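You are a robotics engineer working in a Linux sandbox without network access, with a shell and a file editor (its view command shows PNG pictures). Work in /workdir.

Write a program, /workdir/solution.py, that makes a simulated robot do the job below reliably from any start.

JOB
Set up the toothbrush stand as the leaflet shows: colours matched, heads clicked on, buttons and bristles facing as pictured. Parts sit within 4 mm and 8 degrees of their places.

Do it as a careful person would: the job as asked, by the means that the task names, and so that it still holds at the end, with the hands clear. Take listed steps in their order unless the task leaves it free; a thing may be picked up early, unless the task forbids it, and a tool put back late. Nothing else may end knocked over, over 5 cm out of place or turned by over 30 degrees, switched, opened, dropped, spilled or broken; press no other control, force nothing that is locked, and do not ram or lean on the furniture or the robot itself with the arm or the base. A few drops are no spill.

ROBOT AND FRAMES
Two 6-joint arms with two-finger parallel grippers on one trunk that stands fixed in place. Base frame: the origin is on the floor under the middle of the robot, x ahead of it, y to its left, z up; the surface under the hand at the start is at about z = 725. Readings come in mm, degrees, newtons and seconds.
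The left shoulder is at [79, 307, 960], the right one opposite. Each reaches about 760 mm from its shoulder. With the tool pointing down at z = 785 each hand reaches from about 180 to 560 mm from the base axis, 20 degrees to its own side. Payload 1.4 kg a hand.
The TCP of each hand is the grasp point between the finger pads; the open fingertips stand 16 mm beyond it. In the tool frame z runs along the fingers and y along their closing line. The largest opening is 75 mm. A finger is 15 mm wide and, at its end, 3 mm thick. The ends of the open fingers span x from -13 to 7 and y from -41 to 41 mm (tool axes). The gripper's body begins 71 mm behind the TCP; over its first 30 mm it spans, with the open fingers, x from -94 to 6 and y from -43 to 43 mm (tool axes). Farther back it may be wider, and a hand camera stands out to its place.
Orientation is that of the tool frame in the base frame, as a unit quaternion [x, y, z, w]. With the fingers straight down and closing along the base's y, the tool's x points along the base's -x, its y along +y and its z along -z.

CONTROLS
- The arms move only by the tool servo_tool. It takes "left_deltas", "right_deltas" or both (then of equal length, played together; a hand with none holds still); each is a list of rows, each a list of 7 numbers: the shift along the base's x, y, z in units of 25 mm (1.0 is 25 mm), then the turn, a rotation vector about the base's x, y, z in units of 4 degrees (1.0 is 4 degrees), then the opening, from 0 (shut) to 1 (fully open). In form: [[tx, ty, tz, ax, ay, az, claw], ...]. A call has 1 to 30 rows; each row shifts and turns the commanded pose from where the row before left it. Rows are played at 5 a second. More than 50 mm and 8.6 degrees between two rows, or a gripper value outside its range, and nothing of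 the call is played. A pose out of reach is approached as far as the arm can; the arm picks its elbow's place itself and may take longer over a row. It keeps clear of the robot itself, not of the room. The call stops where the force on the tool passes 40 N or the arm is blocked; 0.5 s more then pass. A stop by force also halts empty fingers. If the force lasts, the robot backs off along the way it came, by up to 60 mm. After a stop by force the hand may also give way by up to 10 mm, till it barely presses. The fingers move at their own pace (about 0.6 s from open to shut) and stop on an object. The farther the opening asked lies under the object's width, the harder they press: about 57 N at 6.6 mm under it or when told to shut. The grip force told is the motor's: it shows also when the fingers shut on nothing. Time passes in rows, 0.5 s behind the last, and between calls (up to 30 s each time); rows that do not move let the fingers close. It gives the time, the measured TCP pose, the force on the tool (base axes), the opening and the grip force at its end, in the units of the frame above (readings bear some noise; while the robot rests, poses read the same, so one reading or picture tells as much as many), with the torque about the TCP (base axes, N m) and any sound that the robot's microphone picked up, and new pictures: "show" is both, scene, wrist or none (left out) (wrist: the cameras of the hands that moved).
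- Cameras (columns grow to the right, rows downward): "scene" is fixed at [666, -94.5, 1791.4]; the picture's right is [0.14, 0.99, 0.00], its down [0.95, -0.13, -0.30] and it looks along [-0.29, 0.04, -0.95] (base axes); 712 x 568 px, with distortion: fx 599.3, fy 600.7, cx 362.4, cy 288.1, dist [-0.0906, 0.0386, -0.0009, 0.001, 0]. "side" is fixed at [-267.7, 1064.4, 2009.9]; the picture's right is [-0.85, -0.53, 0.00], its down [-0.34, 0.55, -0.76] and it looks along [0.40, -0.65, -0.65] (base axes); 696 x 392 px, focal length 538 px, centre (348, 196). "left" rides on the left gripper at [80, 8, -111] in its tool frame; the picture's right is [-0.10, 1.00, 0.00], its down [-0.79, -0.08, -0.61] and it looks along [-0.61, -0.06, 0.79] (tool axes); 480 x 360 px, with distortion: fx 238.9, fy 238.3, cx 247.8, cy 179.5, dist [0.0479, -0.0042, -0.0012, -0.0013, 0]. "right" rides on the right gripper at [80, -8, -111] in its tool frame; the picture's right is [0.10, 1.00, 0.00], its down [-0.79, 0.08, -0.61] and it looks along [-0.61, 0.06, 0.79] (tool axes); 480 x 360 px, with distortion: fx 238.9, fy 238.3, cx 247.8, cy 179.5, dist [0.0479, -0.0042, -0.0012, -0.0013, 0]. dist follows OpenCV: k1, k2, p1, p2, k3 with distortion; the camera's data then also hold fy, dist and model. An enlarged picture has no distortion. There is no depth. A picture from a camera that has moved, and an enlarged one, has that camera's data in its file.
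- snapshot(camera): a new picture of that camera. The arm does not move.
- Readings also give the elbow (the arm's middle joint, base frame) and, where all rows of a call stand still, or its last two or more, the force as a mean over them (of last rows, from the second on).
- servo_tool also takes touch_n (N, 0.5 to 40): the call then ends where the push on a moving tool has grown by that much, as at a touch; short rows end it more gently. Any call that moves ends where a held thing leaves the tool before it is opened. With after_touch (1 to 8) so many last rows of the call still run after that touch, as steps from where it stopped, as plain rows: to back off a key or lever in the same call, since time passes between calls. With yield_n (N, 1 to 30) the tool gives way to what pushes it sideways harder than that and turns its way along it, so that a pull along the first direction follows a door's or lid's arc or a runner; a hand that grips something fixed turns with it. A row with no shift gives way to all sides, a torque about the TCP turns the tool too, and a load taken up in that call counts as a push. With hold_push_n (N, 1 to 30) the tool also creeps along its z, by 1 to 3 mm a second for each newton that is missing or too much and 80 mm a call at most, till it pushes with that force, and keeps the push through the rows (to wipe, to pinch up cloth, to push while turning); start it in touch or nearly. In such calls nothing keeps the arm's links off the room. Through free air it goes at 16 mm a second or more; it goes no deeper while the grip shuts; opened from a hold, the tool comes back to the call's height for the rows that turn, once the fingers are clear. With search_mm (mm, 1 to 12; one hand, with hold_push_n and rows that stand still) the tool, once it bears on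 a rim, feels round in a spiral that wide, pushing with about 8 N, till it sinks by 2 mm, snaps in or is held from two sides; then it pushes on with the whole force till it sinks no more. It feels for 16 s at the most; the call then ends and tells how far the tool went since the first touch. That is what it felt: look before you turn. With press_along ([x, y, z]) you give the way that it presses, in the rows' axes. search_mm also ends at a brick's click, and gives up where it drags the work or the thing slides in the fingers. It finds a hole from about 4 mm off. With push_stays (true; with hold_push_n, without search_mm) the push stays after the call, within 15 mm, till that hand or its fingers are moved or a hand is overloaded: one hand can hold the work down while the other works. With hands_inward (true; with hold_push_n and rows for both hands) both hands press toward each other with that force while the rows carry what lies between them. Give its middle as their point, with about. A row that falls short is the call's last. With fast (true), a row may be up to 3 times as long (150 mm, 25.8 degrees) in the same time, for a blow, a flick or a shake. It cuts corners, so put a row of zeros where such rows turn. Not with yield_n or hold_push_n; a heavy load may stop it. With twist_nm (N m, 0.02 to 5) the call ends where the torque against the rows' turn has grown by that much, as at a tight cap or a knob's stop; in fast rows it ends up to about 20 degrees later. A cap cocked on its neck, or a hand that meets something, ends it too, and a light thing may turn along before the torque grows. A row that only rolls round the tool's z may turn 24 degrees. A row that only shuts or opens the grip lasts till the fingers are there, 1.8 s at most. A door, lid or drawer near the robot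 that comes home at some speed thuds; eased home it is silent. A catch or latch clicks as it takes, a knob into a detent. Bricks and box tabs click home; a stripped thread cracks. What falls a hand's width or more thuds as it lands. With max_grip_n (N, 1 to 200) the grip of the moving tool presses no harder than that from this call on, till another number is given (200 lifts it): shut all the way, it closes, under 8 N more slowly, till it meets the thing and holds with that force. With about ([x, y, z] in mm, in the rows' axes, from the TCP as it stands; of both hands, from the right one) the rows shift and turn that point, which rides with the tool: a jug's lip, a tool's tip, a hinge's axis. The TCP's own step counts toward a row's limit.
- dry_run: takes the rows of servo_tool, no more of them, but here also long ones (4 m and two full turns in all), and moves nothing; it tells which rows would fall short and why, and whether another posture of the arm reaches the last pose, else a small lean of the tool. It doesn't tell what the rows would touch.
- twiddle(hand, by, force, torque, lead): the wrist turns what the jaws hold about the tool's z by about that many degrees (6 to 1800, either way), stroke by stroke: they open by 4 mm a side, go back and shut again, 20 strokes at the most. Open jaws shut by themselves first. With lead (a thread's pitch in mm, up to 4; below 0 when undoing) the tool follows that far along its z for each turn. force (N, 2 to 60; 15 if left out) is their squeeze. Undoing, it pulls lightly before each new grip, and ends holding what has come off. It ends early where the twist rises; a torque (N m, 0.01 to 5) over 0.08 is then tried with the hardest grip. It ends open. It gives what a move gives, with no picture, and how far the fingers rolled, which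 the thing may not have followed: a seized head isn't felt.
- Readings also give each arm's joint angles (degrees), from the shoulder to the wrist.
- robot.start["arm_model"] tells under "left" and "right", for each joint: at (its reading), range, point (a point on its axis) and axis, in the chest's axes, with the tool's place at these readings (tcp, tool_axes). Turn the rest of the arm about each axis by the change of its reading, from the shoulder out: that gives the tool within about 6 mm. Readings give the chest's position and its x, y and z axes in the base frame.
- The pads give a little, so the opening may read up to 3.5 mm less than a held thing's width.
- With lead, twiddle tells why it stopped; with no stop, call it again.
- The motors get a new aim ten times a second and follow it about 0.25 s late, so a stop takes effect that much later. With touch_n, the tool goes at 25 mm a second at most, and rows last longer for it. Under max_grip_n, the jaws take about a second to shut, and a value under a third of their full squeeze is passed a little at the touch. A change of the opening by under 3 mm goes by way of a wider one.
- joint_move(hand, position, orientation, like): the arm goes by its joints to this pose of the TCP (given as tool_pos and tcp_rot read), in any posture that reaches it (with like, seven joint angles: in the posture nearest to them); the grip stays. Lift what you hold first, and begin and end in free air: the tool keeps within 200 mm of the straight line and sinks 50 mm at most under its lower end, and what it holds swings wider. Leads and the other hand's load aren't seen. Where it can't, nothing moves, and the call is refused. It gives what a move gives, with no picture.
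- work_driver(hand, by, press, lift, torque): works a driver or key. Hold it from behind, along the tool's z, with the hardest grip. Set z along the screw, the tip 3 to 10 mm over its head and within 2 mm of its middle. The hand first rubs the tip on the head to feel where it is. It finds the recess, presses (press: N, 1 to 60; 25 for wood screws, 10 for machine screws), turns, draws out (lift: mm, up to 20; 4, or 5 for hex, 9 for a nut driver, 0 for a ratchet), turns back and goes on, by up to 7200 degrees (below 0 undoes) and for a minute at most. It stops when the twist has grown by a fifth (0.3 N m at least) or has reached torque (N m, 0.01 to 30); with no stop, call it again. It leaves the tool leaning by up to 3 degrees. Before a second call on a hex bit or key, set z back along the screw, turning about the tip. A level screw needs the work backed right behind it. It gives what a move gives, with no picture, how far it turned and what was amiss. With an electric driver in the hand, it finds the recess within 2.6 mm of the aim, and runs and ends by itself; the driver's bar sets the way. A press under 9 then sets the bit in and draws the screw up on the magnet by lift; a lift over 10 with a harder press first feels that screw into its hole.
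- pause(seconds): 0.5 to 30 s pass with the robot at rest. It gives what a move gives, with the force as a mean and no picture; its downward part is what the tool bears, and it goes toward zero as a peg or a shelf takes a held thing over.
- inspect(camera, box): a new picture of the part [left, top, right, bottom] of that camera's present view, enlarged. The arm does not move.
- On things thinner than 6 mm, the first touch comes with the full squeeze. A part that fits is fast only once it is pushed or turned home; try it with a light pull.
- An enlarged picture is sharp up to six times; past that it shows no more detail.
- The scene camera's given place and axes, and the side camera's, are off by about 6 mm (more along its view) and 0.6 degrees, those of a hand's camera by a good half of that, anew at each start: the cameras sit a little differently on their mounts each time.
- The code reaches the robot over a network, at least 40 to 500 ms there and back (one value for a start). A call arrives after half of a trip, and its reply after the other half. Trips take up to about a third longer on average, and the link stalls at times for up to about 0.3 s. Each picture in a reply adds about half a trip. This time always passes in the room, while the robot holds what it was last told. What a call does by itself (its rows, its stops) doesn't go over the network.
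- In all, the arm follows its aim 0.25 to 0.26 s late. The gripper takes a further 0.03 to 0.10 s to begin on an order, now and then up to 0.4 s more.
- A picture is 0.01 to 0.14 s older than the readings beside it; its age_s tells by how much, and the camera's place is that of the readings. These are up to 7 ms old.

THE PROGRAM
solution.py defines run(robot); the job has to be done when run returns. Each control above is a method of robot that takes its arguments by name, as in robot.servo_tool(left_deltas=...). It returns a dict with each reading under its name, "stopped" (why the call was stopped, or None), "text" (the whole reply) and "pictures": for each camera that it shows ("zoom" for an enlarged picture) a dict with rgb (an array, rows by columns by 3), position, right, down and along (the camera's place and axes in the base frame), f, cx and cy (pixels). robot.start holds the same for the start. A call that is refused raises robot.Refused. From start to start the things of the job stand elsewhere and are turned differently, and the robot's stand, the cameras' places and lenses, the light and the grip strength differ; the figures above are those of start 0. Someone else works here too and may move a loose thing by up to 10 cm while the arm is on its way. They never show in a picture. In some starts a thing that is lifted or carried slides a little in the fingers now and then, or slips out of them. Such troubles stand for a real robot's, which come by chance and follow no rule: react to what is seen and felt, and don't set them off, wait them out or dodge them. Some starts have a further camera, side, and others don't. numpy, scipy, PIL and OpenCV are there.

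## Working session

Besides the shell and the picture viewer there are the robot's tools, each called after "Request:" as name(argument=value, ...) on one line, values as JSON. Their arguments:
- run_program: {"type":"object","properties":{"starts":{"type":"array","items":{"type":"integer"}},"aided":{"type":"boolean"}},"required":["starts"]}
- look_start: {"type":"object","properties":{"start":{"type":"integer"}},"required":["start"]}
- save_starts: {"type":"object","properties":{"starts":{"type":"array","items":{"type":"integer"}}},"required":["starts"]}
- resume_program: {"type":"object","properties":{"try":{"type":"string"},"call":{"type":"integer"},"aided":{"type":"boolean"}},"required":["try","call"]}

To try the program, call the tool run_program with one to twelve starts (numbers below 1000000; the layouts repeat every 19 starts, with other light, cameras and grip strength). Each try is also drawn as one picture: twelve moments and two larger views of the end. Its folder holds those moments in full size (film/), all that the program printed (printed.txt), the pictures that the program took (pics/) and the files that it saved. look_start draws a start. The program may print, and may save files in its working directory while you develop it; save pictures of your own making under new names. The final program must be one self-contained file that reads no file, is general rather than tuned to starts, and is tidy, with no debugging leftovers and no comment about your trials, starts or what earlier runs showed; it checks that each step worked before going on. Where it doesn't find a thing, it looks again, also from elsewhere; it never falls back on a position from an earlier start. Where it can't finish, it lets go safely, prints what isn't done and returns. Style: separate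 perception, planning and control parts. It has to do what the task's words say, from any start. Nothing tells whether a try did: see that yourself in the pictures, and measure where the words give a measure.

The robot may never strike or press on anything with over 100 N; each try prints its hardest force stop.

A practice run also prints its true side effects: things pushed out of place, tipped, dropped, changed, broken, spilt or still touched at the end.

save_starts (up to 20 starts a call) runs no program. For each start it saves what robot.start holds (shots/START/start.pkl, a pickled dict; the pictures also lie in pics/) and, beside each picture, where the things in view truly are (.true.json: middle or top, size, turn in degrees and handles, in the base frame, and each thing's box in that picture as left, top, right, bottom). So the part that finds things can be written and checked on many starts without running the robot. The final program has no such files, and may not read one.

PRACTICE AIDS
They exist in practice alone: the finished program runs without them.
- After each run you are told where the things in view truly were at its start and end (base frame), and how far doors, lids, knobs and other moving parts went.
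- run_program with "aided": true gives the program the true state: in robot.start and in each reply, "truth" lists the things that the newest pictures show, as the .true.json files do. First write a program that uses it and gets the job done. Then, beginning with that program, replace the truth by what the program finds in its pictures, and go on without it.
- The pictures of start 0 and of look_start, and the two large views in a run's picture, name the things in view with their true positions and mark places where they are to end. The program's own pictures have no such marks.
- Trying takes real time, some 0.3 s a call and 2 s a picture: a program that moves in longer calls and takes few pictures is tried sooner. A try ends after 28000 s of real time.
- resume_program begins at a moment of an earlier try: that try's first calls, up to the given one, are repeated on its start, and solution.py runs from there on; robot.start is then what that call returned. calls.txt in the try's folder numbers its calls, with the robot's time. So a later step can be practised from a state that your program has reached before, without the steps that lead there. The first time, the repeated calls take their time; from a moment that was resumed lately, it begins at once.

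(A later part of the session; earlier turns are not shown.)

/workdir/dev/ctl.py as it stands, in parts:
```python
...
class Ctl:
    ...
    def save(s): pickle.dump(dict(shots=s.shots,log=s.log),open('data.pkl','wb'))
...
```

Request:
run_program(starts=[200,201,202,203])

```text
start 200: the program ran to its end; ended at 806 s after 478 calls; force stops 0; side effects: none; picture: runs/024_start200/film.png
truly, at the start (base frame, mm): toothbrush stand middle [405.0, -48.0, 755.0], turned -22.0 degrees; toothbrush handle middle [299.0, 127.0, 805.0], turned -108.0 degrees; marker ring middle [456.0, -432.0, 729.0], turned 63.0 degrees; toothbrush handle middle [340.0, 251.0, 805.0], turned -108.0 degrees; marker ring middle [385.0, -189.0, 729.0], turned -85.0 degrees; toothbrush handle middle [319.0, 189.0, 805.0], turned -108.0 degrees; marker ring middle [255.0, -344.0, 729.0], turned 138.0 degrees; toothpaste dispenser middle [428.0, 146.0, 783.0], turned -130.0 degrees; rinsing beaker middle [522.0, -350.0, 763.0], turned -93.0 degrees; brush head middle [396.0, -275.0, 768.0], turned -92.0 degrees; brush head middle [394.0, -325.0, 768.0], turned -92.0 degrees; brush head middle [392.0, -375.0, 768.0], turned -92.0 degrees; handle holder middle [319.0, 189.0, 735.0], turned -108.0 degrees; brush head rack middle [369.0, -324.0, 736.0], turned -92.0 degrees
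truly, at the end (base frame, mm): toothbrush stand middle [405.0, -48.0, 755.0], turned -22.0 degrees; toothbrush handle middle [297.0, -4.0, 811.0], turned -20.0 degrees; marker ring middle [297.0, -3.0, 863.0], turned 132.0 degrees; toothbrush handle middle [347.0, -24.0, 811.0], turned -21.0 degrees; marker ring middle [348.0, -24.0, 863.0], turned -66.0 degrees; toothbrush handle middle [398.0, -45.0, 811.0], turned -21.0 degrees; marker ring middle [398.0, -45.0, 863.0], turned -122.0 degrees; toothpaste dispenser middle [450.0, -66.0, 795.0], turned -95.0 degrees; rinsing beaker middle [508.0, -92.0, 775.0], turned -66.0 degrees; brush head middle [296.0, -7.0, 903.0], turned -21.0 degrees; brush head middle [346.0, -27.0, 903.0], turned -21.0 degrees; brush head middle [397.0, -48.0, 903.0], turned -21.0 degrees; brush head rack middle [368.0, -325.0, 736.0], turned -92.0 degrees; handle holder middle [319.0, 189.0, 735.0], turned -108.0 degrees
The stand is set up.

start 201: the program ran to its end; ended at 1383 s after 1000 calls; force stops 0; side effects: none; picture: runs/024_start201/film.png
truly, at the start (base frame, mm): toothbrush stand middle [529.0, 80.0, 755.0], turned 7.0 degrees; toothbrush handle middle [386.0, 228.0, 805.0], turned -79.0 degrees; marker ring middle [387.0, -231.0, 729.0], turned 35.0 degrees; toothbrush handle middle [361.0, 355.0, 805.0], turned -79.0 degrees; marker ring middle [662.0, -398.0, 729.0], turned 6.0 degrees; toothbrush handle middle [374.0, 291.0, 805.0], turned -79.0 degrees; marker ring middle [575.0, -346.0, 729.0], turned 54.0 degrees; toothpaste dispenser middle [490.0, 297.0, 783.0], turned -88.0 degrees; rinsing beaker middle [482.0, -69.0, 763.0], turned 165.0 degrees; brush head middle [540.0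, -153.0, 768.0], turned -81.0 degrees; brush head middle [548.0, -202.0, 768.0], turned -81.0 degrees; brush head middle [556.0, -251.0, 768.0], turned -81.0 degrees; handle holder middle [374.0, 291.0, 735.0], turned -79.0 degrees; brush head rack middle [523.0, -206.0, 736.0], turned -81.0 degrees
truly, at the end (base frame, mm): toothbrush stand middle [487.0, 87.0, 755.0], turned -1.0 degrees; toothbrush handle middle [370.0, 90.0, 811.0], turned -1.0 degrees; marker ring middle [370.0, 91.0, 863.0], turned 87.0 degrees; toothbrush handle middle [425.0, 89.0, 811.0], turned -2.0 degrees; marker ring middle [424.0, 90.0, 863.0], turned 62.0 degrees; toothbrush handle middle [479.0, 88.0, 811.0], turned 0.0 degrees; marker ring middle [480.0, 88.0, 863.0], turned 93.0 degrees; toothpaste dispenser middle [534.0, 86.0, 795.0], turned -107.0 degrees; rinsing beaker middle [599.0, 84.0, 775.0], turned 178.0 degrees; brush head middle [370.0, 87.0, 903.0], turned 2.0 degrees; brush head middle [425.0, 86.0, 903.0], turned 0.0 degrees; brush head middle [479.0, 85.0, 903.0], turned 2.0 degrees; handle holder middle [373.0, 291.0, 735.0], turned -79.0 degrees
Trouble: the work has shifted.
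Trouble: the purple ring is not to be found.
Trouble: a pose is out of the left arm's reach.
Trouble: the purple ring is not to be found.
Trouble: the purple ring is not to be found.
Trouble: the purple ring is not to be found.
Not done: purple ring.

start 202: the program ran to its end; ended at 1060 s after 622 calls; force stops 0; side effects: none; picture: runs/024_start202/film.png
truly, at the start (base frame, mm): toothbrush stand middle [492.0, -55.0, 755.0], turned -95.0 degrees; toothbrush handle middle [297.0, 132.0, 805.0], turned -84.0 degrees; marker ring middle [249.0, -82.0, 729.0], turned -6.0 degrees; toothbrush handle middle [283.0, 261.0, 805.0], turned -84.0 degrees; marker ring middle [313.0, -407.0, 729.0], turned 49.0 degrees; toothbrush handle middle [290.0, 197.0, 805.0], turned -84.0 degrees; marker ring middle [390.0, 0.0, 729.0], turned 87.0 degrees; toothpaste dispenser middle [480.0, 166.0, 783.0], turned -122.0 degrees; rinsing beaker middle [502.0, -325.0, 763.0], turned 122.0 degrees; brush head middle [309.0, -188.0, 768.0], turned -96.0 degrees; brush head middle [303.0, -238.0, 768.0], turned -96.0 degrees; brush head middle [298.0, -288.0, 768.0], turned -96.0 degrees; handle holder middle [290.0, 197.0, 735.0], turned -84.0 degrees; brush head rack middle [278.0, -235.0, 736.0], turned -96.0 degrees
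truly, at the end (base frame, mm): toothbrush stand middle [492.0, -55.0, 755.0], turned -95.0 degrees; toothbrush handle middle [502.0, 62.0, 811.0], turned -95.0 degrees; marker ring middle [502.0, 62.0, 863.0], turned 38.0 degrees; toothbrush handle middle [497.0, 7.0, 811.0], turned -94.0 degrees; marker ring middle [497.0, 8.0, 863.0], turned 116.0 degrees; toothbrush handle middle [492.0, -48.0, 811.0], turned -94.0 degrees; marker ring middle [492.0, -48.0, 863.0], turned 71.0 degrees; toothpaste dispenser middle [488.0, -103.0, 795.0], turned -93.0 degrees; rinsing beaker middle [482.0, -166.0, 775.0], turned -169.0 degrees; brush head middle [499.0, 62.0, 903.0], turned -96.0 degrees; brush head middle [494.0, 7.0, 903.0], turned -96.0 degrees; brush head middle [489.0, -48.0, 903.0], turned -95.0 degrees; brush head rack middle [276.0, -235.0, 736.0], turned -97.0 degrees; handle holder middle [289.0, 194.0, 735.0], turned -84.0 degrees
Trouble: stopped in row 30 (right hand): the arm was blocked; the commanded pose is now the measured one.
The stand is set up.

start 203: the program ran to its end; ended at 890 s after 495 calls; force stops 0; side effects: none; picture: runs/024_start203/film.png
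truly, at the start (base frame, mm): toothbrush stand middle [584.0, 122.0, 755.0], turned 122.0 degrees; toothbrush handle middle [339.0, 269.0, 805.0], turned -106.0 degrees; marker ring middle [353.0, 7.0, 729.0], turned 84.0 degrees; toothbrush handle middle [375.0, 394.0, 805.0], turned -106.0 degrees; marker ring middle [696.0, -97.0, 729.0], turned -164.0 degrees; toothbrush handle middle [357.0, 331.0, 805.0], turned -106.0 degrees; marker ring middle [418.0, -195.0, 737.0], turned 57.0 degrees; toothpaste dispenser middle [509.0, 415.0, 783.0], turned -127.0 degrees; rinsing beaker middle [402.0, 159.0, 763.0], turned -72.0 degrees; brush head middle [487.0, -115.0, 768.0], turned -94.0 degrees; brush head middle [483.0, -165.0, 768.0], turned -94.0 degrees; brush head middle [479.0, -215.0, 768.0], turned -94.0 degrees; handle holder middle [357.0, 331.0, 735.0], turned -106.0 degrees; brush head rack middle [458.0, -163.0, 736.0], turned -94.0 degrees
truly, at the end (base frame, mm): toothbrush stand middle [340.0, 52.0, 755.0], turned -98.0 degrees; toothbrush handle middle [355.0, 169.0, 811.0], turned -98.0 degrees; marker ring middle [355.0, 169.0, 863.0], turned 97.0 degrees; toothbrush handle middle [348.0, 114.0, 811.0], turned -98.0 degrees; marker ring middle [348.0, 115.0, 863.0], turned -128.0 degrees; toothbrush handle middle [341.0, 59.0, 811.0], turned -98.0 degrees; marker ring middle [342.0, 60.0, 863.0], turned 140.0 degrees; toothpaste dispenser middle [334.0, 5.0, 795.0], turned -160.0 degrees; rinsing beaker middle [325.0, -59.0, 775.0], turned -99.0 degrees; brush head middle [352.0, 169.0, 903.0], turned -99.0 degrees; brush head middle [345.0, 115.0, 903.0], turned -100.0 degrees; brush head middle [339.0, 60.0, 903.0], turned -97.0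 degrees; handle holder middle [355.0, 331.0, 735.0], turned -106.0 degrees
The stand is set up.
```

View /workdir/runs/024_start201/film.png

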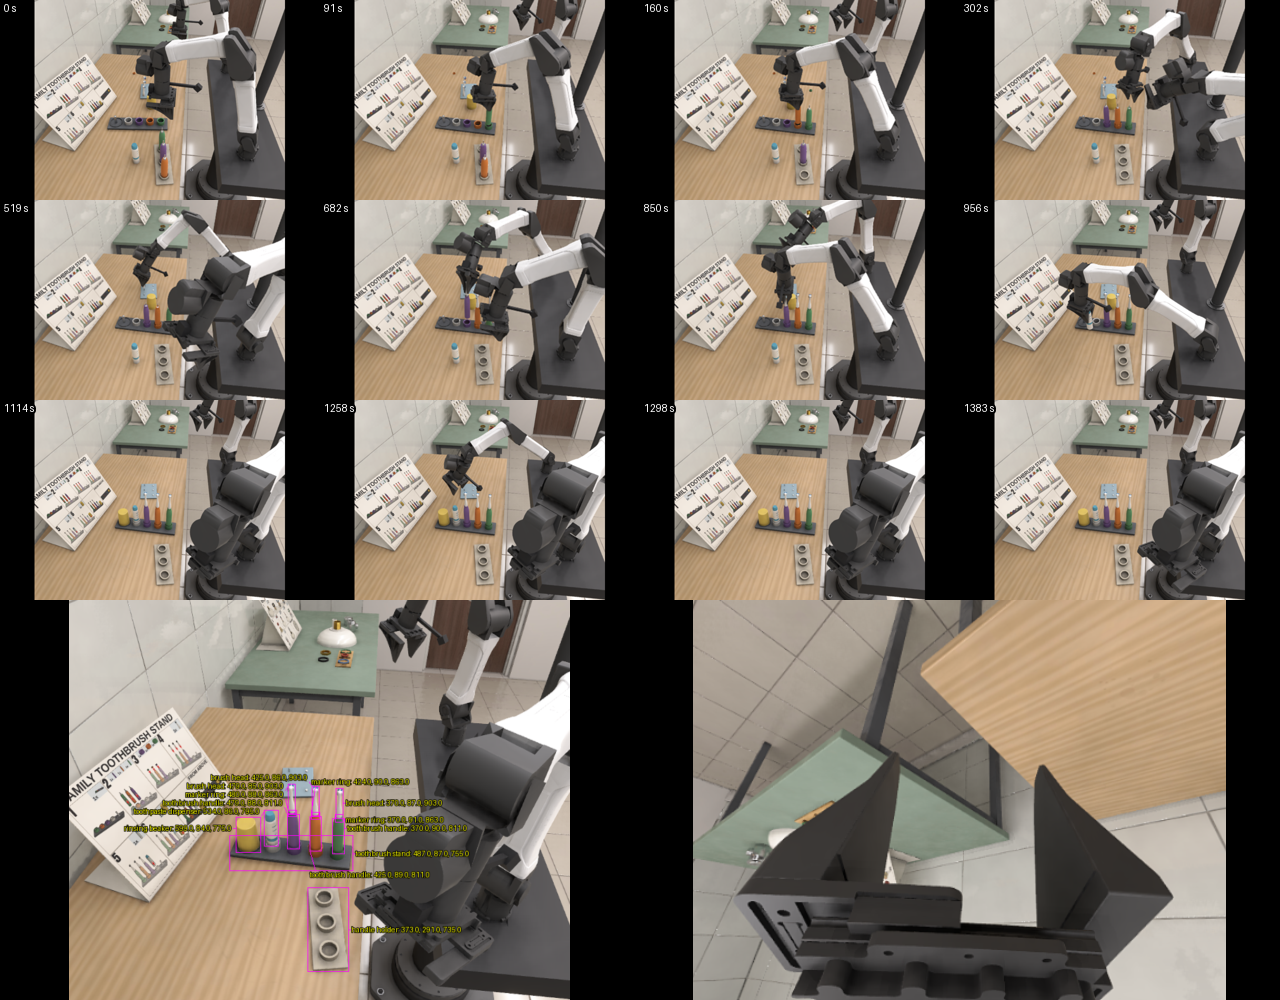

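```bash
cd /workdir && ls runs/024_start201 && ls runs/024_start201/pics | wc -l && wc -l runs/024_start201/calls.txt && cat src/90_job.py
```

```text
calls.txt
film
film.png
pics
printed.txt
solution.py
1256
1000 runs/024_start201/calls.txt
# =====================================================================
# The job: the leaflet's steps in their order, each checked by sight.
# =====================================================================

UNDER = {'ring': ('handle',), 'head': ('handle', 'ring')}       # the parts that must be in their seats first


class Job:
    def __init__(self, robot):
        self.worker = Worker(robot)
        self.scene, self.things = self.worker.scene, self.worker.scene.things
        self.seats = {thing: seat for step in leaflet_steps(self.things) for thing, seat in step.items()}
        self.given_up, self.shaken, self.moves = set(), False, 0

    # ----- what is done -----

    def in_seat(self, thing):
        """Whether the part is in or on its seat, whichever way it faces."""
        seat = self.seats[thing]
        if thing.lost or seat.base.lost or thing.held:
            return False
        error = inverse(seat.pose) @ thing.pose
        height, lean = {'head': (12, 7), 'ring': (3.5, 7)}.get(thing.kind, (3.5, 4.5))
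        return norm(error[:2, 3]) < 3.5 and abs(error[2, 3]) < height and lean_of(error) < lean

    def seated(self, thing):
        if not self.in_seat(thing) or (thing.kind == 'head' and thing not in self.worker.clicked):
            return False
        return thing.round or (thing.faced and abs(yaw_of(inverse(self.seats[thing].pose) @ thing.pose)) < YAW_LIMIT)

    def open_parts(self):
        return [thing for thing in self.seats if not self.seated(thing)]

    # ----- looking -----

    def find(self, thing):
        """Looks again, from ever other sides, until it is known where the thing is and whether it stands."""
        worker, tried = self.worker, [np.array([1.0, 0, 0])]

        def look_there():
            known = np.transpose(tried + [clue.side(thing.pose) for clue in thing.clues])
            points = apply(thing.pose, np.array([solid.centre for solid in thing.solids]))
            way = worker.look_at(thing, points, (200, 400), lambda ways: 10 * (
                np.maximum((ways @ known).max(1) - 0.7, 0) + np.maximum(0.55 - ways[:, 2], 0)))
            tried.extend([] if way is None else [way])

        def look_over():
            self.scene.belief.hang(thing, None)
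            worker.look_over_table(thing)

        def confirm():
            count = self.scene.count
            worker.driver.look_closely('scene', thing.surroundings(), search=True)
            for _ in range(3):
                if thing.glimpsed and not thing.lost:
                    count = self.scene.count
                    look_there()
            if thing.glimpsed:
                thing.question(count)
                thing.refuted += [thing.pose] if thing.lost else []

        looks = [look_over, worker.look_around]
        if thing.seen:
            looks = [look_there] * (thing.known + (thing.parent is not None)) + looks
            looks += [look_there, look_over, look_there]
        for look in looks:
            if thing.lost:
                look()
            if thing.glimpsed and not thing.lost:
                confirm()
                thing.glimpsed = False
        thing.clues, thing.refuted = [], []
        if thing.lost:
            thing.known = False
            raise Trouble(f'the {thing.name} is not to be found')

    def refresh(self, *needed):
        """Finds the needed things, and all that have gone missing."""
        for thing in self.things.values():
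            if (thing.known or thing in needed) and (thing.lost or thing.glimpsed) and not thing.held:
                self.find(thing)

    def find_front(self, thing):
        """Looks at a standing part from its sides until its button or bristles show."""
        tried = [np.array([1.0, 0, 0])]
        for _ in range(4):
            if not thing.faced and not thing.lost:
                way = self.worker.look_at(thing, apply(thing.pose, thing.solids[-1].centre[None] * UP), (150, 320),
                                          lambda ways: 3 * (ways @ np.transpose(tried)).max(1) + 2 * ways[:, 2] ** 2)
                tried.extend([] if way is None else [way])

    def check_front(self, thing):
        """Makes sure which way a part in its seat faces."""
        for attempt in range(4):
            self.find_front(thing)
            if not thing.faced or self.scene.belief.doubt(thing, self.things['stand'])[5, 5] < (YAW_DOUBT * DEG) ** 2:
                return
            self.worker.look_at_front(thing, attempt)

    # ----- acting -----

    def carry(self, thing, seat, keep_clear=np.zeros((0, 3))):
        """One move of a part: into its seat, or to a spot on the table."""
        if not thing.held:
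            if thing.lying:
                self.scene.settle(thing)
            transfer = Transfer(self.scene, thing, seat, keep_clear)
            cost, *taking = transfer.taking()
            if np.isfinite(cost):
                self.worker.take(thing, *taking)
            elif thing.kind == 'ring' and np.isfinite((drawing := transfer.drawing())[0]):
                return self.worker.draw_in(thing, *drawing[1:])
            elif seat and (neighbour := transfer.neighbour()):
                return self.carry(neighbour, None, apply(shift(*thing.pose[:3, 3]), 90 * CORNERS))
            else:
                raise Trouble(f'the hands can\'t bring the {thing.name} to its place')
        transfer = Transfer(self.scene, thing, None if thing.parent.insecure else seat, keep_clear)
        cost, place = transfer.setting()
        if not np.isfinite(cost):
            cost, place = transfer.laying() if thing.lying else Transfer(self.scene, thing, None, keep_clear).setting()
        if not np.isfinite(cost):
            raise Trouble(f'no place for the {thing.name}')
        self.worker.put(thing, place)

    def advance(self, thing):
        """Looks at how things stand and makes the next move for this part; False once none is needed."""
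        seat = self.seats[thing]
        self.refresh(self.things['stand'], seat.base, thing)
        if self.in_seat(thing):
            if thing.parent is not seat.base:
                self.scene.belief.hang(thing, seat.base)
            if not thing.round:
                self.check_front(thing)
            if self.seated(thing):
                return thing.kind == 'head' and seat.base not in self.given_up and self.advance(seat.base)
            cost, *twisting = Transfer(self.scene, thing, seat).twisting()
            if not np.isfinite(cost) or not thing.faced:
                raise Trouble(f'the {thing.name} can\'t be turned to face the right way')
            self.worker.twist(thing, seat, *twisting)
        else:
            if not thing.held:
                for kind in UNDER.get(thing.kind, ()):
                    if not self.in_seat(part := self.things[f'{seat.base.label} {kind}']):
                        return self.advance(part) or True
                if not thing.lying:
                    self.find_front(thing)
            self.carry(thing, seat)
        self.worker.driver.look('scene')
        self.moves += 1
        return True

    def persist(self, act):
        """Acts until the act asks for no further turn; after trouble it begins again from what is seen then."""
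        troubles = []
        for _ in range(16):
            try:
                if self.shaken:
                    self.worker.recover(self.seats)
                    self.shaken = False
                if not act():
                    return True
            except Exception as trouble:            # a failed computation, too, is met by looking anew
                print(f'Trouble: {trouble}.')
                self.shaken = True
                troubles.append(str(trouble))
                if troubles.count(str(trouble)) > (1 if 'found' in str(trouble) else 3):
                    break
        return False

    def arrange_stand(self):
        """Slides the stand to where the hands reach its seats, if that is worth it."""
        self.refresh(self.things['stand'])
        self.put_down()
        for thing in self.scene.known('handle'):
            self.find_front(thing)
        slides = Slides(self.scene, self.seats, self.open_parts())
        path = slides.best()
        for start, goal, in_the_way in path:
            for thing in in_the_way:
                self.carry(thing, None, slides.swept(path))
            cost, name, grasp = slides.grasp(start, goal)
            if not np.isfinite(cost):
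                raise Trouble('the stand can\'t be gripped')
            self.worker.slide(name, grasp, slides.places[goal])

    def put_down(self):
        """Sets what the hands still hold on a free spot of the table."""
        for hand in self.worker.hands.values():
            if hand.held:
                self.carry(hand.held, None)

    def free_hands(self):
        if not self.persist(self.put_down):
            self.persist(self.worker.let_go)

    def fit_all(self):
        for thing, seat in self.seats.items():
            if seat.base.known and thing not in self.given_up and not self.persist(lambda: self.advance(thing)):
                self.given_up.add(thing)
                self.free_hands()

    def inspect(self):
        """Doubts all that was fitted, and looks at it anew with the arms aside."""
        self.worker.stand_back()
        for thing in self.seats:
            if self.in_seat(thing):
                self.scene.belief.loosen(thing, spread(0.3, 0.5, 0.3, 3))
        self.worker.driver.look('scene')
        whole = np.vstack([thing.span() for thing in (self.things['stand'], *self.seats)])
        self.worker.driver.look_closely('scene', whole)

    def run(self):
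        self.persist(self.worker.look_around)
        for thing in self.things.values():
            if thing.kind != 'leaflet' and thing.lost:
                self.persist(lambda: self.find(thing))
        self.persist(self.arrange_stand)
        self.free_hands()
        self.fit_all()
        self.given_up.clear()
        for _ in range(3):
            moves = self.moves
            self.persist(self.inspect)
            self.fit_all()
            if self.moves == moves:
                break
        self.persist(self.worker.stand_back)
        left = ', '.join(thing.name for thing in self.open_parts())
        print(f'Not done: {left}.' if left else 'The stand is set up.')


def run(robot):
    Job(robot).run()
```

```bash
cd /workdir && sed -n 1,12p runs/024_start201/calls.txt | cut -c1-300; ls runs/024_start201/pics | head -8; cat runs/024_start201/printed.txt; grep -n -i "stop\|block" runs/024_start202/calls.txt | cut -c1-250 | head
```

```text
1 4.3 s servo_tool
2 4.3 s snapshot
3 5.0 s snapshot
4 7.5 s servo_tool
5 7.6 s snapshot
6 8.1 s snapshot
7 9.9 s servo_tool
8 10.0 s snapshot
9 10.4 s snapshot
10 15.6 s servo_tool
11 19.4 s servo_tool
12 19.4 s snapshot
000_left.json
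000_left.png
000_right.json
000_right.png
000_scene.json
000_scene.png
000_side.json
000_side.png
Trouble: the work has shifted.
Trouble: the purple ring is not to be found.
Trouble: a pose is out of the left arm's reach.
Trouble: the purple ring is not to be found.
Trouble: the purple ring is not to be found.
Trouble: the purple ring is not to be found.
Not done: purple ring.
```

```bash
cd /workdir && cat src/80_worker.py
```

```text
# =====================================================================
# Control, part 2: the skills. Each checks its result and raises Trouble if
# it did not work.
# =====================================================================

SIDE = {'left': 1, 'right': -1}
# Places of the left hand as (x, y, z, heading, tilt), above everything on the table; the right one mirrors them.
PARKED, FOLDED = (230, 500, 1030, 45, 20), (230, 120, 1050, -45, 20)
ROUND_VIEWS = [(330, 150, 1010, -25, 5), (300, 380, 1010, 10, 0), (321, 300, 1020, 0, 20)]
# For each kind: the height over its seat where the close fit begins, and how exactly (mm) it is brought there.
FITS = {'handle': (23, 1.0), 'dispenser': (23, 1.0), 'beaker': (5, 1.2), 'ring': (8, 0.7), 'head': (18, 0.6)}
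PECKS = [(0, 0), (0, 0), (1.8, 0), (-1.8, 0), (0, 1.8), (0, -1.8), (3.4, 0), (-3.4, 0)]
HOME = {'handle': 2.8, 'dispenser': 2.8, 'beaker': 4.0, 'ring': 2.8, 'head': 2.8}     # lower than this is seated
SEAT_PUSHES, CLICK_PUSHES = (3, 6), (9, 13, 19)                 # N, tried in turn
PRESSED = 0.3                               # the share by which the opening may change while a part is pressed
EMPTY = 2.5                                 # fingers that shut farther than this hold nothing
FOLLOW = 0.1                                # the share by which a handle follows when its head is pressed and turned
YAW_LIMIT, YAW_DOUBT = 4.0, 2.3             # degrees by which a front may be off, and to which that must be known


def posture(name, x, y, z, heading, tilt):
    return arm_joints(name, tool_pose((x, SIDE[name] * y, z), SIDE[name] * heading, tilt))[0]


class Worker:
    def __init__(self, robot):
        self.scene = Scene(robot.start)
        self.driver, self.hands, self.belief = Driver(robot, self.scene), self.scene.hands, self.scene.belief
        self.fixed_cameras = [camera for camera in self.scene.cameras if camera not in HANDS]
        self.clicked = set()
        for camera in ('scene', *HANDS):
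            self.scene.see(camera, robot.start['pictures'][camera])

    # ----- getting about -----

    def own_way(self, name, goal):
        hand = self.hands[name]
        opening = hand.opening if hand.held else max(hand.opening, self.driver.claw[name])
        return Space(self.scene, name).way(goal, opening)

    def way(self, name, goal):
        """A way to a posture; the other arm is parked if there is none past it."""
        if np.isnan(goal).any():
            raise Trouble(f'a pose is out of the {name} arm\'s reach')
        way = self.own_way(name, goal)
        if way is None and (aside := self.own_way(OTHER[name], posture(OTHER[name], *PARKED))) is not None:
            self.driver.play({OTHER[name]: aside})
            way = self.own_way(name, goal)
        if way is None:
            raise Trouble(f'no free way for the {name} arm')
        return way

    def park(self, name, place=PARKED):
        if np.abs(self.hands[name].joints - posture(name, *place)).max() > 5:
            self.driver.play({name: self.way(name, posture(name, *place))})

    def stand_back(self):
        """Parks both arms where they hide the least of the table from the scene camera."""
        table = np.array([(x, y, TABLE_Z) for x in range(280, 660, 40) for y in range(-440, 441, 40)])
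        camera = self.scene.cameras['scene'].pose
        for name, hand in self.hands.items():
            parked, folded = (self.scene.clear_share('scene', camera, table, hand.placed(posture(name, *place)))
                              for place in (PARKED, FOLDED))
            self.park(name, FOLDED if folded > parked + 0.04 else PARKED)

    def make_room(self, name, pose):
        """Parks the other arm if it is near this hand's work."""
        other, joints = self.hands[OTHER[name]], self.hands[name].joints_for(pose[None])
        alone = Space(self.scene, name, *self.scene.known())
        if norm(other.pose[:3, 3] - pose[:3, 3]) < 220 or not alone.gaps(np.nan_to_num(joints), OPEN)[0] > FAR - 1:
            self.park(other.name)

    def approach(self, name, goal, watched):
        """Goes to a pose that depends on the watched things, and looks at them once more before it gets there."""
        hand = self.hands[name]
        for _ in range(3):
            pose, count = goal(), self.scene.count
            self.make_room(name, pose)
            way = self.way(name, hand.joints_for(pose))
            far = np.nonzero(norm(hand.frames_at(way)[-1][:, :3, 3] - pose[:3, 3]) > 70)[0]
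            halt = far[-1] + 2 if len(far) else 0
            if halt:
                self.driver.play({name: way[:halt]})
                self.check_hold(name)
            self.driver.look(name)
            self.check_seen(watched, count)
            offset, rotation = gap_between(pose, goal())
            if norm(offset) < 14 and norm(rotation) < 6:
                rest = moved(hand.frames_at(way[halt:])[-1], offset)
                return self.driver.move(name, [*rest[:-1], goal()], 30)
            if norm(offset) > 40 or norm(rotation) > 25:
                break
        raise Trouble('the work has moved')

    # ----- looking -----

    def look_around(self):
        """Both hands look over the whole table, and so do the fixed cameras."""
        if self.scene.edges is not None:
            for name in HANDS:
                self.park(name)
        for name, hand in self.hands.items():
            if not hand.held:
                self.driver.claw[name] = SHUT
        for view in ROUND_VIEWS:
            self.driver.play({name: [posture(name, *view)] for name in HANDS}, 40)
            for name in HANDS:
                self.driver.look(name)
        self.stand_back()
        for camera in self.fixed_cameras:
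            self.driver.look(camera)
        if not self.scene.things['leaflet'].known:
            self.scene.find_table()
            self.scene.find_leaflet()

    def look_over_table(self, thing):
        """With the arms aside, the fixed cameras go over the table in enlarged pictures until one shows the thing."""
        self.stand_back()
        self.driver.look('scene')
        tiles = [(x, y, TABLE_Z) for x in (300, 520, 740) for y in np.linspace(-520, 520, 5)]
        corners = np.array([(x, y, 0) for x in (-130, 130) for y in (-160, 160)])
        last = np.r_[thing.pose[:2, 3], TABLE_Z]
        for middle in [last, *sorted(tiles, key=lambda tile: norm(tile - last))]:
            for camera in self.fixed_cameras:
                if thing.lost:
                    self.driver.look_closely(camera, middle + corners, search=True)

    def look_at(self, thing, points, ranges, wish):
        """Brings a free hand's camera to a clear view of points of the thing; gives the direction it looked from."""
        shown = [thing, thing.parent] if thing.kind == 'ring' else [thing]
        options = [(*viewpoint(self.scene, name, points, shown, ranges, wish), name)
                   for name, hand in self.hands.items() if not hand.held]
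        _, joints, name = cheapest(options)
        if joints is None:
            return None
        self.driver.claw[name] = OPEN
        self.driver.play({name: self.way(name, joints)})
        self.driver.look(name)
        if thing.seen:
            self.driver.look_closely(name, thing.surroundings() if thing.lost or thing.glimpsed else thing.span(), True)
        return unit(self.scene.cameras[name].pose[:3, 3] - points.mean(0))

    def look_at_front(self, thing, attempt):
        """Looks at a button or bristles from the front, at each attempt from another height."""
        rise = (0.35, 0.15, 0.55, 0.35)[attempt] * (1 if thing.kind == 'handle' else 2)
        best = unit(rise * thing.pose[:3, 2] - thing.pose[:3, 1])
        points = apply(thing.pose, thing.solids[-1].points[::12] * (1, 1.2, 1))
        self.look_at(thing, points, (150, 300),
                     lambda ways: 10 * (1 - ways @ best) + 10 * np.square(ways @ thing.pose[:3, 0]))

    def second_view(self, name, points, shown):
        """Has the other hand's camera watch the points from across this hand's line of sight; a head, if it can be,
        against the table."""
        other, cameras, middle = OTHER[name], self.scene.cameras, points.mean(0)
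        first = unit((cameras[name].pose[:3, 3] - middle) * (1, 1, 0))
        second = cameras[other].pose[:3, 3] - middle

        def pale(ways):
            return self.scene.pale_behind(middle, ways) * (shown[0].kind == 'head')

        share = self.scene.clear_share(other, cameras[other].pose, points, self.scene.solids(*shown))
        if share < 0.6 or norm(second) > 520 or abs(unit(second) @ first) > 0.7 or pale(unit(second)[None])[0]:
            joints = viewpoint(self.scene, other, points, shown, (260, 520),
                               lambda ways: 2 * np.square(ways @ first) + np.square(ways[:, 2]) + 0.9 * pale(ways))[1]
            way = None if joints is None else Space(self.scene, other).way(joints, OPEN)
            if way is None:
                return []
            self.driver.claw[other] = OPEN
            self.driver.play({other: way})
        self.driver.look(other)
        return [other]

    def check_seen(self, things, since):
        for thing in things:
            if thing.lost and thing.missed > since:
                raise Trouble(f'the {thing.name} is not where it was')

    def align(self, name, goal, cameras, focus, tolerance, height, tries):
        """Looks closely and corrects until the tool is within the tolerance sideways, and in height."""
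        hand = self.hands[name]
        for attempt in range(tries + 1):
            for camera in cameras:
                self.driver.look_closely(camera, focus())
            offset, rotation = gap_between(hand.pose, goal())
            if norm(offset) > 16 or norm(rotation) > 15:
                raise Trouble('the work has shifted')
            if attempt == tries or (norm(offset[:2]) < tolerance and abs(offset[2]) < height and norm(rotation) < 1.5):
                return
            self.driver.move(name, [goal()], 3)

    # ----- taking -----

    def check_hold(self, name, *tolerance):
        hand = self.hands[name]
        if hand.held and hand.slipped(*tolerance):
            raise Trouble(f'the {hand.held.name} has slipped')
        hand.gripped = hand.opening

    def reach(self, thing, name, goal):
        """Brings the tool to a pose on a thing along its own z, by sight; goal gives it for a distance back.
        A clicked head is found by its handle, for it may not stand out against the leaflet."""
        count, focus = self.scene.count, thing.span
        witness = thing.parent if thing in self.clicked and thing.parent else thing
        self.approach(name, lambda: goal(BACK_OFF), [thing])
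        try:
            self.driver.look(name)
            self.align(name, lambda: goal(BACK_OFF), [name], focus, 2.5, 5, 2)
            witness.question(count)
            if witness.lost:
                thing.glimpsed = thing.kind in LYING and thing.parent is None
                raise Trouble(f'the {thing.name} is not where it was')
            self.driver.move(name, [goal(BACK_OFF / 2), goal(8)], 8)
            self.align(name, lambda: goal(8), [name], focus, 1.8, 3, 1)
            self.driver.move(name, [goal()], 2.5)
            self.align(name, goal, [name], focus, 1.2, 1.3 if thing.radius < 10 or thing.lying else 2, 2)
            self.check_seen([thing], count)
        except Trouble:
            self.hands[name].mishaps.append(goal())
            self.withdraw(name)
            raise

    def grasp(self, thing, name, grasp):
        """Closes the fingers on a thing with the tool at this pose in its frame."""
        hand, (width, opening, *_), planned = self.hands[name], GRIPS[thing.kind], thing.pose
        any_yaw = thing.round or thing.lying or not thing.faced

        def goal(back=0.0):
            return (unturned(thing.pose, planned) if any_yaw else thing.pose) @ grasp @ shift(z=-back)

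        self.driver.claw[name] = opening
        self.reach(thing, name, goal)
        if not -8 < self.driver.grip(name, SHUT) - width < 4:
            hand.mishaps.append(hand.pose)
            self.belief.loosen(thing, thing.slack())
            self.driver.grip(name, opening)
            self.withdraw(name)
            raise Trouble(f'the fingers did not close well on the {thing.name}')
        self.belief.hang(thing, hand)
        self.belief.loosen(thing, thing.slack() / 16 + np.diag(spread(0, 0, 0, 15 * thing.lying) ** 2))
        thing.faced &= not (thing.lying and thing.kind == 'head')       # it rolls as the fingers close
        hand.held, hand.gripped, hand.insecure = thing, hand.opening, False

    def take(self, thing, name, grasp):
        self.grasp(thing, name, grasp)
        self.clicked.discard(thing)
        start = self.hands[name].pose
        self.driver.move(name, [moved(start, LIFT * part * UP) for part in (0.3, 0.6, 1)], 6)
        self.check_hold(name)
        self.belief.loosen(thing, thing.slack() / 16)
        self.driver.look_closely(name, thing.span())

    def withdraw(self, name):
        """Draws the fingers back from between things."""
        hand = self.hands[name]
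        postures = hand.joints_for(hand.pose @ shift(z=-np.linspace(0, BACK_OFF, 7)[1:]))
        self.driver.play({name: postures[np.isfinite(strain(postures))]}, 10)

    # ----- setting down -----

    def relax(self, name):
        """Takes all push off the tool."""
        self.driver.play({name: [self.hands[name].joints]}, 8, free=False)

    def release(self, name, place):
        """Lets go of a thing that rests at a place, and looks whether it stays there."""
        hand = self.hands[name]
        thing = hand.held
        self.relax(name)
        self.belief.hang(thing, place.base)
        self.belief.loosen(thing, spread(1.5, 2.5, 2, 4))
        if place.base:
            self.belief.pin(thing, place.base, unturned(place.local, thing.local), spread(0.4, 0.8, 0.8, 1e3))
        elif not thing.lying:
            self.scene.settle(thing)
        hand.held, thing.glimpsed = None, False
        thing.question(self.scene.count)
        self.driver.grip(name, GRIPS[thing.kind][1])
        self.withdraw(name)
        self.driver.look(name)
        self.driver.look_closely(name, thing.span())

    def put(self, thing, place):
        name, hand = thing.parent.name, thing.parent
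        planned = place.pose @ inverse(thing.local)
        any_yaw = thing.round or not thing.faced or lean_of(place.pose) > 45

        def goal(height, aside=(0, 0, 0)):
            pose = unturned(place.pose, planned @ thing.local) if any_yaw else place.pose
            return moved(pose @ inverse(thing.local), height * (pose[:3, 2] if place.base else UP) + aside)

        self.belief.loosen(thing, thing.slack() / 9)
        self.approach(name, lambda: goal(place.depth + 22), [place.base] if place.base else [])
        self.check_hold(name)
        self.belief.loosen(thing, thing.slack() / 9)
        self.driver.look(name)
        if place.base is None:
            self.align(name, lambda: goal(22), [name], thing.span, 6, 6, 1)
            self.driver.move(name, [goal(8)], 5)
            self.driver.move(name, [goal(-2)], 2, free=False)
        else:
            self.driver.heard = ''
            try:
                self.insert(thing, place, goal)
            except Trouble:
                if not self.has_clicked(thing):
                    rise = max((goal(place.depth + 12) - hand.pose)[2, 3], 0)
                    self.driver.move(name, [moved(hand.pose, rise * part * UP) for part in (0.3, 0.6, 1)], 6)
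                    raise
        self.release(name, place)

    def insert(self, thing, place, goal):
        """Lowers the held thing into its seat. Where it bears on the rim, it is lifted and tried again beside."""
        name, (gate, tolerance) = thing.parent.name, FITS[thing.kind]
        hand, count, cameras = self.hands[name], self.scene.count, [name]

        def focus():
            reach = thing.radius + 5
            seat = apply(place.pose, np.array([(x, y, -12) for x in (-reach, reach) for y in (-reach, reach)]))
            return np.vstack([thing.span(high=30), seat])

        if thing.kind in FRONTS:
            self.driver.look_closely(name, thing.span())
        if thing.kind in ('ring', 'head', 'beaker'):
            points = np.vstack([apply(place.pose, np.outer((-20, -10, 0, 8, 16), UP)), thing.pose[:3, 3]])
            cameras = self.second_view(name, points, [thing, place.base]) + cameras
        if gate < place.depth - 1:
            self.driver.move(name, [goal(place.depth + 8)], 6)
            self.align(name, lambda: goal(place.depth + 8), cameras, focus, 2 * tolerance, 4, 3)
        forward, inside = unit(np.cross(hand.pose[:3, 1], UP)), max(gate - 4, HOME[thing.kind])
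        for along, across in PECKS:
            aside = along * forward + across * np.cross(UP, forward)
            self.driver.move(name, [goal(gate + 6.5, aside)], 5)
            self.align(name, lambda: goal(gate + 6.5, aside), cameras, focus, tolerance, 3, 4)
            self.check_seen([place.base, thing], count)
            self.driver.move(name, [goal(gate, aside), goal(max(gate - 10, -2), aside)], 2.5, free=False)
            if place.height_of(thing) > inside:
                self.driver.move(name, [goal(max(gate - 10, 0), aside)], 4, force=-2.5 * UP, free=False)
            self.check_hold(name, PRESSED)
            entered = place.height_of(thing) < inside or self.has_clicked(thing)
            if entered and self.press_home(thing, place, lambda height: goal(height, aside)):
                return
            self.relax(name)
            self.driver.move(name, [moved(hand.pose, (gate + 6.5 - place.height_of(thing)) * UP)], 5, free=False)
            self.belief.loosen(thing, thing.slack() / 4)
        raise Trouble(f'the {thing.name} does not go into its seat')

    def has_clicked(self, thing):
        if thing.kind == 'head' and 'snap' in self.driver.heard:
            self.clicked.add(thing)
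        return thing in self.clicked

    def press_home(self, thing, place, goal):
        """Pushes a part that has entered its seat all the way down; a head, until it clicks."""
        name, head = thing.parent.name, thing.kind == 'head'

        def home():
            return self.has_clicked(thing) if head else place.height_of(thing) < HOME[thing.kind]

        if place.height_of(thing) > HOME[thing.kind]:
            self.driver.move(name, [goal(0 if head else -2)], 4, free=False)
        for push in CLICK_PUSHES if head else SEAT_PUSHES:
            if not home():
                with contextlib.suppress(Trouble):
                    self.driver.move(name, [goal(0)], 4, force=-push * UP, free=False)
        self.check_hold(name, PRESSED)
        return home()

    # ----- turning, drawing and sliding -----

    def twist(self, thing, seat, name, grasp, angle):
        """Turns a part in its seat by an angle at most toward its front. A head is pressed down meanwhile, so that
        its handle follows but little."""
        head, follow = thing.kind == 'head', FOLLOW * (thing.kind == 'head')
        self.grasp(thing, name, grasp)
        try:
            if head and thing not in self.clicked:
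                self.driver.heard, home = '', unturned(seat.pose, thing.pose) @ inverse(thing.local)
                was_home = seat.height_of(thing) < HOME['head']
                if self.press_home(thing, seat, lambda height: moved(home, height * UP)) or was_home:
                    self.clicked.add(thing)
            angle = np.clip(yaw_of(inverse(thing.pose) @ seat.pose) / (1 - follow), -abs(angle) - 5, abs(angle) + 5)
            poses = thing.pose @ turn('z', np.linspace(0, angle, int(abs(angle) / 5) + 2)) @ inverse(thing.local)
            if head:
                self.belief.hang(seat.base, seat.base.parent, turn('z', follow * angle))
                self.belief.loosen(seat.base, spread(0, 0, 0, 3 + follow * abs(angle)))
            self.driver.move(name, poses, 4, force=-CLICK_PUSHES[1] * head * UP, free=False)
        finally:
            self.release(name, seat)

    def draw_in(self, ring, name, pose, way):
        """Sets the shut fingertips into a ring and draws it over the table."""
        hand, start = self.hands[name], ring.pose[:3, 3]
        self.driver.claw[name] = SHUT
        self.reach(ring, name, lambda back=0.0: moved(pose, ring.pose[:3, 3] - start + (back + 4) * UP))
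        self.belief.hang(ring, hand)
        poses = [moved(hand.pose, part * way - 5 * UP) for part in np.linspace(0, 1, 11)]
        try:
            self.driver.move(name, poses, 3, force=-2.5 * UP, free=False)
        finally:
            self.belief.hang(ring, None)
            self.belief.loosen(ring, 4 * ring.slack() + np.diag(spread(0, 8, 3, 0) ** 2))
            self.scene.settle(ring)
            self.driver.move(name, [moved(hand.pose, BACK_OFF * part * UP) for part in (0.3, 0.6, 1)], 6)
        self.driver.look(name)

    def slide(self, name, grasp, goal):
        """Slides the stand over the table to a table pose."""
        stand, hand = self.scene.things['stand'], self.hands[name]
        self.grasp(stand, name, grasp)
        try:
            for _ in range(2):
                poses = sweep(table_pose(stand.pose), goal, 13)
                self.driver.move(name, poses[1:] @ inverse(poses[0]) @ hand.pose, 12, free=False)
                self.belief.loosen(stand, stand.slack() / 4)
                self.driver.look(name)
                miss = goal - table_pose(stand.pose)
                if norm(miss[:2]) < 12 and abs(wrap(miss[2])) < 5:
                    break
        finally:
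            self.release(name, Place(None, stand.pose))

    def let_go(self):
        """The last resort: lowers what the hands hold until it rests on something, and opens."""
        for name, hand in self.hands.items():
            if hand.held:
                drop = np.linspace(0, hand.held.span()[:, 2].min() - TABLE_Z, 12)
                postures = hand.joints_for(moved(hand.pose, -np.outer(drop, UP)))
                with contextlib.suppress(Trouble):
                    self.driver.play({name: postures[np.isfinite(strain(postures, GRACE))]}, 5, free=False, touch_n=8)
                self.release(name, Place(None, hand.held.pose))

    def look_at_slipped(self, name):
        """Looks for a part that has slipped in the fingers. Until it is seen, it is taken to hang as low as it can."""
        hand = self.hands[name]
        thing, hand.gripped, hand.insecure = hand.held, hand.opening, True
        if not thing.lying:
            self.belief.hang(thing, hand, shift(z=min(inverse(thing.local)[2, 3] - thing.box[1, 2] - 10, 0)))
        thing.faced = thing.kind not in FRONTS
        thing.question(self.scene.count)
        self.driver.look(name)
        self.driver.look_closely(name, thing.surroundings())

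    def note_drop(self, hand, seat):
        """A part that has left the fingers over its seat is looked for there first, any other all over the table."""
        thing, hand.held = hand.held, None
        if seat and norm((thing.pose - seat.pose)[:2, 3]) < 25:
            self.belief.reset(thing, seat.base, seat.local, spread(1.5, 2.5, 3, 15))
            thing.faced = thing.kind not in FRONTS
            thing.question(self.scene.count)
        else:
            self.belief.reset(thing, None, shift(*hand.pose[:2, 3], TABLE_Z), np.zeros(6))
            thing.known = False

    def recover(self, seats):
        """After trouble: notes what has slipped in the fingers or out of them, and looks at how things stand."""
        for name, hand in self.hands.items():
            if hand.held and self.driver.grip(name, SHUT) < EMPTY:
                self.note_drop(hand, seats.get(hand.held))
            elif hand.held and (hand.slipped() or (hand.held.lost and not hand.insecure)):
                self.look_at_slipped(name)
        self.driver.look('scene')
```

```bash
cd /workdir && cat dev/sheet.py; ls runs/024_start201/pics/*.png | xargs -n1 basename | sed 's/.png//' | tr '\n' ' ' | cut -c1-7000; cat runs/024_start201/pics/000_left.json
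```

```text
import sys,glob
from PIL import Image
fs=[]
for a in sys.argv[1:]:
    if a.startswith('0') and '_start' in a: run=a
    else: fs.append(glob.glob(f'/workdir/runs/{run}/ov/{int(a):04d}_*.jpg')[0])
ims=[Image.open(f) for f in fs]; ims=[i.resize((480,int(i.height*480/i.width))) for i in ims]
n=min(3,len(ims)); H=max(i.height for i in ims); o=Image.new('RGB',(480*n,H*((len(ims)+n-1)//n)))
for k,i in enumerate(ims): o.paste(i,(480*(k%n),H*(k//n)))
o.save('/workdir/tmp/v.png')
000_left 000_right 000_scene 000_side 002_left 003_right 006_left 007_right 009_left 010_right 014_scene 015_side 019_left 021_left 022_zoom 025_zoom 027_zoom 031_left 033_left 038_left 039_zoom 042_left 044_left 045_zoom 048_zoom 050_zoom 052_zoom 054_zoom 058_zoom 061_left 063_left 064_zoom 067_zoom 069_zoom 076_left 077_zoom 078_scene 082_right 083_zoom 086_left 088_left 089_zoom 091_zoom 094_zoom 097_zoom 1000_zoom 1001_zoom 1002_zoom 1003_zoom 1004_zoom 1005_zoom 1006_zoom 1007_zoom 1008_zoom 1009_zoom 1010_zoom 1011_zoom 1012_zoom 1013_zoom 1014_zoom 1015_zoom 1016_zoom 1017_zoom 1018_zoom 1019_zoom 1020_zoom 1021_zoom 1022_zoom 1023_zoom 1024_zoom 1025_zoom 1028_left 1029_zoom 1030_scene 1032_right 1033_zoom 1035_right 1036_zoom 1038_left 1039_zoom 104_left 106_left 107_zoom 109_zoom 112_zoom 114_zoom 116_zoom 123_left 124_zoom 125_scene 129_right 130_zoom 132_left 135_left 136_zoom 138_zoom 140_zoom 143_zoom 149_left 152_left 153_zoom 155_zoom 157_zoom 164_left 165_zoom 166_scene 169_right 170_zoom 173_right 175_right 176_zoom 178_zoom 180_zoom 183_zoom 188_right 190_right 194_left 196_zoom 197_zoom 199_zoom 200_zoom 202_zoom 203_zoom 209_right 210_zoom 211_scene 213_right 215_right 216_zoom 218_zoom 220_zoom 223_zoom 228_right 231_right 233_left 235_zoom 236_zoom 238_zoom 239_zoom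 241_zoom 242_zoom 248_right 249_zoom 250_scene 252_right 254_right 255_zoom 257_zoom 259_zoom 261_zoom 264_zoom 269_right 271_right 274_left 276_zoom 277_zoom 280_zoom 281_zoom 283_zoom 284_zoom 286_zoom 287_zoom 289_zoom 290_zoom 292_zoom 293_zoom 298_right 299_zoom 300_scene 302_right 304_right 305_zoom 307_zoom 309_zoom 311_zoom 314_zoom 319_right 321_right 322_zoom 325_left 327_zoom 328_zoom 331_zoom 332_zoom 334_zoom 335_zoom 337_zoom 338_zoom 340_zoom 341_zoom 349_right 350_zoom 351_scene 354_right 356_right 357_zoom 359_zoom 361_zoom 363_zoom 365_zoom 368_zoom 373_right 375_right 376_zoom 379_left 381_zoom 382_zoom 384_zoom 385_zoom 388_zoom 389_zoom 391_zoom 392_zoom 394_zoom 395_zoom 403_right 404_zoom 405_scene 408_right 410_right 411_zoom 413_zoom 415_zoom 417_zoom 419_zoom 422_zoom 427_right 429_right 430_zoom 432_left 434_zoom 435_zoom 437_zoom 438_zoom 440_zoom 441_zoom 443_zoom 444_zoom 446_zoom 447_zoom 457_zoom 458_zoom 461_scene 463_left 464_zoom 466_left 467_zoom 470_right 471_right 473_right 474_zoom 477_left 479_zoom 480_zoom 482_zoom 483_zoom 485_zoom 486_zoom 488_zoom 489_zoom 491_zoom 492_zoom 501_right 502_zoom 503_scene 507_scene 508_zoom 509_zoom 510_zoom 511_zoom 512_zoom 513_zoom 514_zoom 515_zoom 516_zoom 517_zoom 518_zoom 519_zoom 520_zoom 521_zoom 522_zoom 523_zoom 524_zoom 525_zoom 526_zoom 527_zoom 528_zoom 529_zoom 530_zoom 531_zoom 532_zoom 533_zoom 534_zoom 535_zoom 536_zoom 537_zoom 538_zoom 539_zoom 541_left 542_right 544_left 545_right 547_left 548_right 551_scene 552_side 555_left 556_zoom 559_scene 560_zoom 561_zoom 562_zoom 563_zoom 564_zoom 565_zoom 566_zoom 567_zoom 568_zoom 569_zoom 570_zoom 571_zoom 572_zoom 573_zoom 574_zoom 575_zoom 576_zoom 577_zoom 578_zoom 579_zoom 580_zoom 581_zoom 582_zoom 583_zoom 584_zoom 585_zoom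 586_zoom 587_zoom 588_zoom 589_zoom 590_zoom 591_zoom 594_left 595_zoom 596_scene 598_right 599_zoom 601_left 602_zoom 604_left 606_left 607_zoom 609_zoom 611_zoom 613_zoom 615_zoom 617_zoom 624_left 625_zoom 626_scene 628_right 629_zoom 631_right 632_zoom 637_left 639_left 640_zoom 642_zoom 644_zoom 646_zoom 648_zoom 650_zoom 653_zoom 659_left 660_zoom 661_scene 664_right 665_zoom 667_left 669_left 670_zoom 672_zoom 674_zoom 677_zoom 681_left 683_scene 684_left 686_left 688_zoom 695_left 696_zoom 697_scene 699_left 701_left 702_zoom 704_zoom 706_zoom 709_zoom 711_left 713_left 716_right 718_zoom 719_zoom 721_zoom 722_zoom 724_zoom 725_zoom 727_zoom 728_zoom 734_left 735_zoom 736_scene 737_zoom 739_right 740_zoom 745_scene 746_zoom 747_zoom 748_zoom 749_zoom 750_zoom 751_zoom 752_zoom 753_zoom 754_zoom 755_zoom 756_zoom 757_zoom 758_zoom 759_zoom 760_zoom 761_zoom 762_zoom 763_zoom 764_zoom 765_zoom 766_zoom 767_zoom 768_zoom 769_zoom 770_zoom 771_zoom 772_zoom 773_zoom 774_zoom 775_zoom 776_zoom 777_zoom 780_left 781_right 783_left 784_right 786_left 787_right 790_scene 791_side 794_right 795_zoom 798_scene 799_zoom 800_zoom 801_zoom 802_zoom 803_zoom 804_zoom 805_zoom 806_zoom 807_zoom 808_zoom 809_zoom 810_zoom 811_zoom 812_zoom 813_zoom 814_zoom 815_zoom 816_zoom 817_zoom 818_zoom 819_zoom 820_zoom 821_zoom 822_zoom 823_zoom 824_zoom 825_zoom 826_zoom 827_zoom 828_zoom 829_zoom 830_zoom 833_right 834_zoom 835_scene 838_scene 839_zoom 842_right 843_zoom 845_right 846_zoom 849_scene 850_zoom 851_zoom 852_zoom 853_zoom 854_zoom 855_zoom 856_zoom 857_zoom 858_zoom 859_zoom 860_zoom 861_zoom 862_zoom 863_zoom 864_zoom 865_zoom 866_zoom 867_zoom 868_zoom 869_zoom 870_zoom 871_zoom 872_zoom 873_zoom 874_zoom 875_zoom 876_zoom 877_zoom 878_zoom 879_zoom 880_zoom 881_zoom 883_left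 884_right 886_left 887_right 889_left 890_right 893_scene 894_side 897_right 898_zoom 901_scene 902_zoom 903_zoom 904_zoom 905_zoom 906_zoom 907_zoom 908_zoom 909_zoom 910_zoom 911_zoom 912_zoom 913_zoom 914_zoom 915_zoom 916_zoom 917_zoom 918_zoom 919_zoom 920_zoom 921_zoom 922_zoom 923_zoom 924_zoom 925_zoom 926_zoom 927_zoom 928_zoom 929_zoom 930_zoom 931_zoom 932_zoom 933_zoom 936_right 937_zoom 938_scene 941_scene 942_zoom 943_zoom 944_zoom 945_zoom 946_zoom 947_zoom 948_zoom 949_zoom 950_zoom 951_zoom 952_zoom 953_zoom 954_zoom 955_zoom 956_zoom 957_zoom 958_zoom 959_zoom 960_zoom 961_zoom 962_zoom 963_zoom 964_zoom 965_zoom 966_zoom 967_zoom 968_zoom 969_zoom 970_zoom 971_zoom 972_zoom 973_zoom 975_left 976_right 978_left 979_right 981_left 982_right 985_scene 986_side 989_right 990_zoom 993_scene 994_zoom 995_zoom 996_zoom 997_zoom 998_zoom 999_zoom 
{"position": [269.8, 192.5, 1055.9], "right": [0.0948, 0.9955, -0.0039], "down": [0.788, -0.0727, 0.6113], "along": [0.6083, -0.0611, -0.7914], "f": 238.9, "cx": 247.8, "cy": 179.5, "fy": 238.3, "dist": [0.0479, -0.0042, -0.0012, -0.0013, 0], "model": "radial", "age_s": 0.027}
```

```bash
cd /workdir && cat > dev/psheet.py <<'E'
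import sys,glob
from PIL import Image, ImageDraw
fs=[]
for a in sys.argv[1:]:
    if '_start' in a: run=a
    else: fs.append(glob.glob(f'/workdir/runs/{run}/pics/{int(a):03d}_*.png')[0])
W=400
ims=[Image.open(f).convert('RGB') for f in fs]
n=min(4,len(ims)); H=330; o=Image.new('RGB',(W*n,H*((len(ims)+n-1)//n)))
for k,i in enumerate(ims):
    i.thumbnail((W,H)); ImageDraw.Draw(i).text((3,3),fs[k].split('/')[-1],fill=(255,0,0)); o.paste(i,(W*(k%n),H*(k//n)))
o.save('/workdir/tmp/v.png')
E
python dev/psheet.py 024_start201 429 434 435 443 444 446 447 457 458 463 464 467 491 492 501 502
```

```text
(no output)
```

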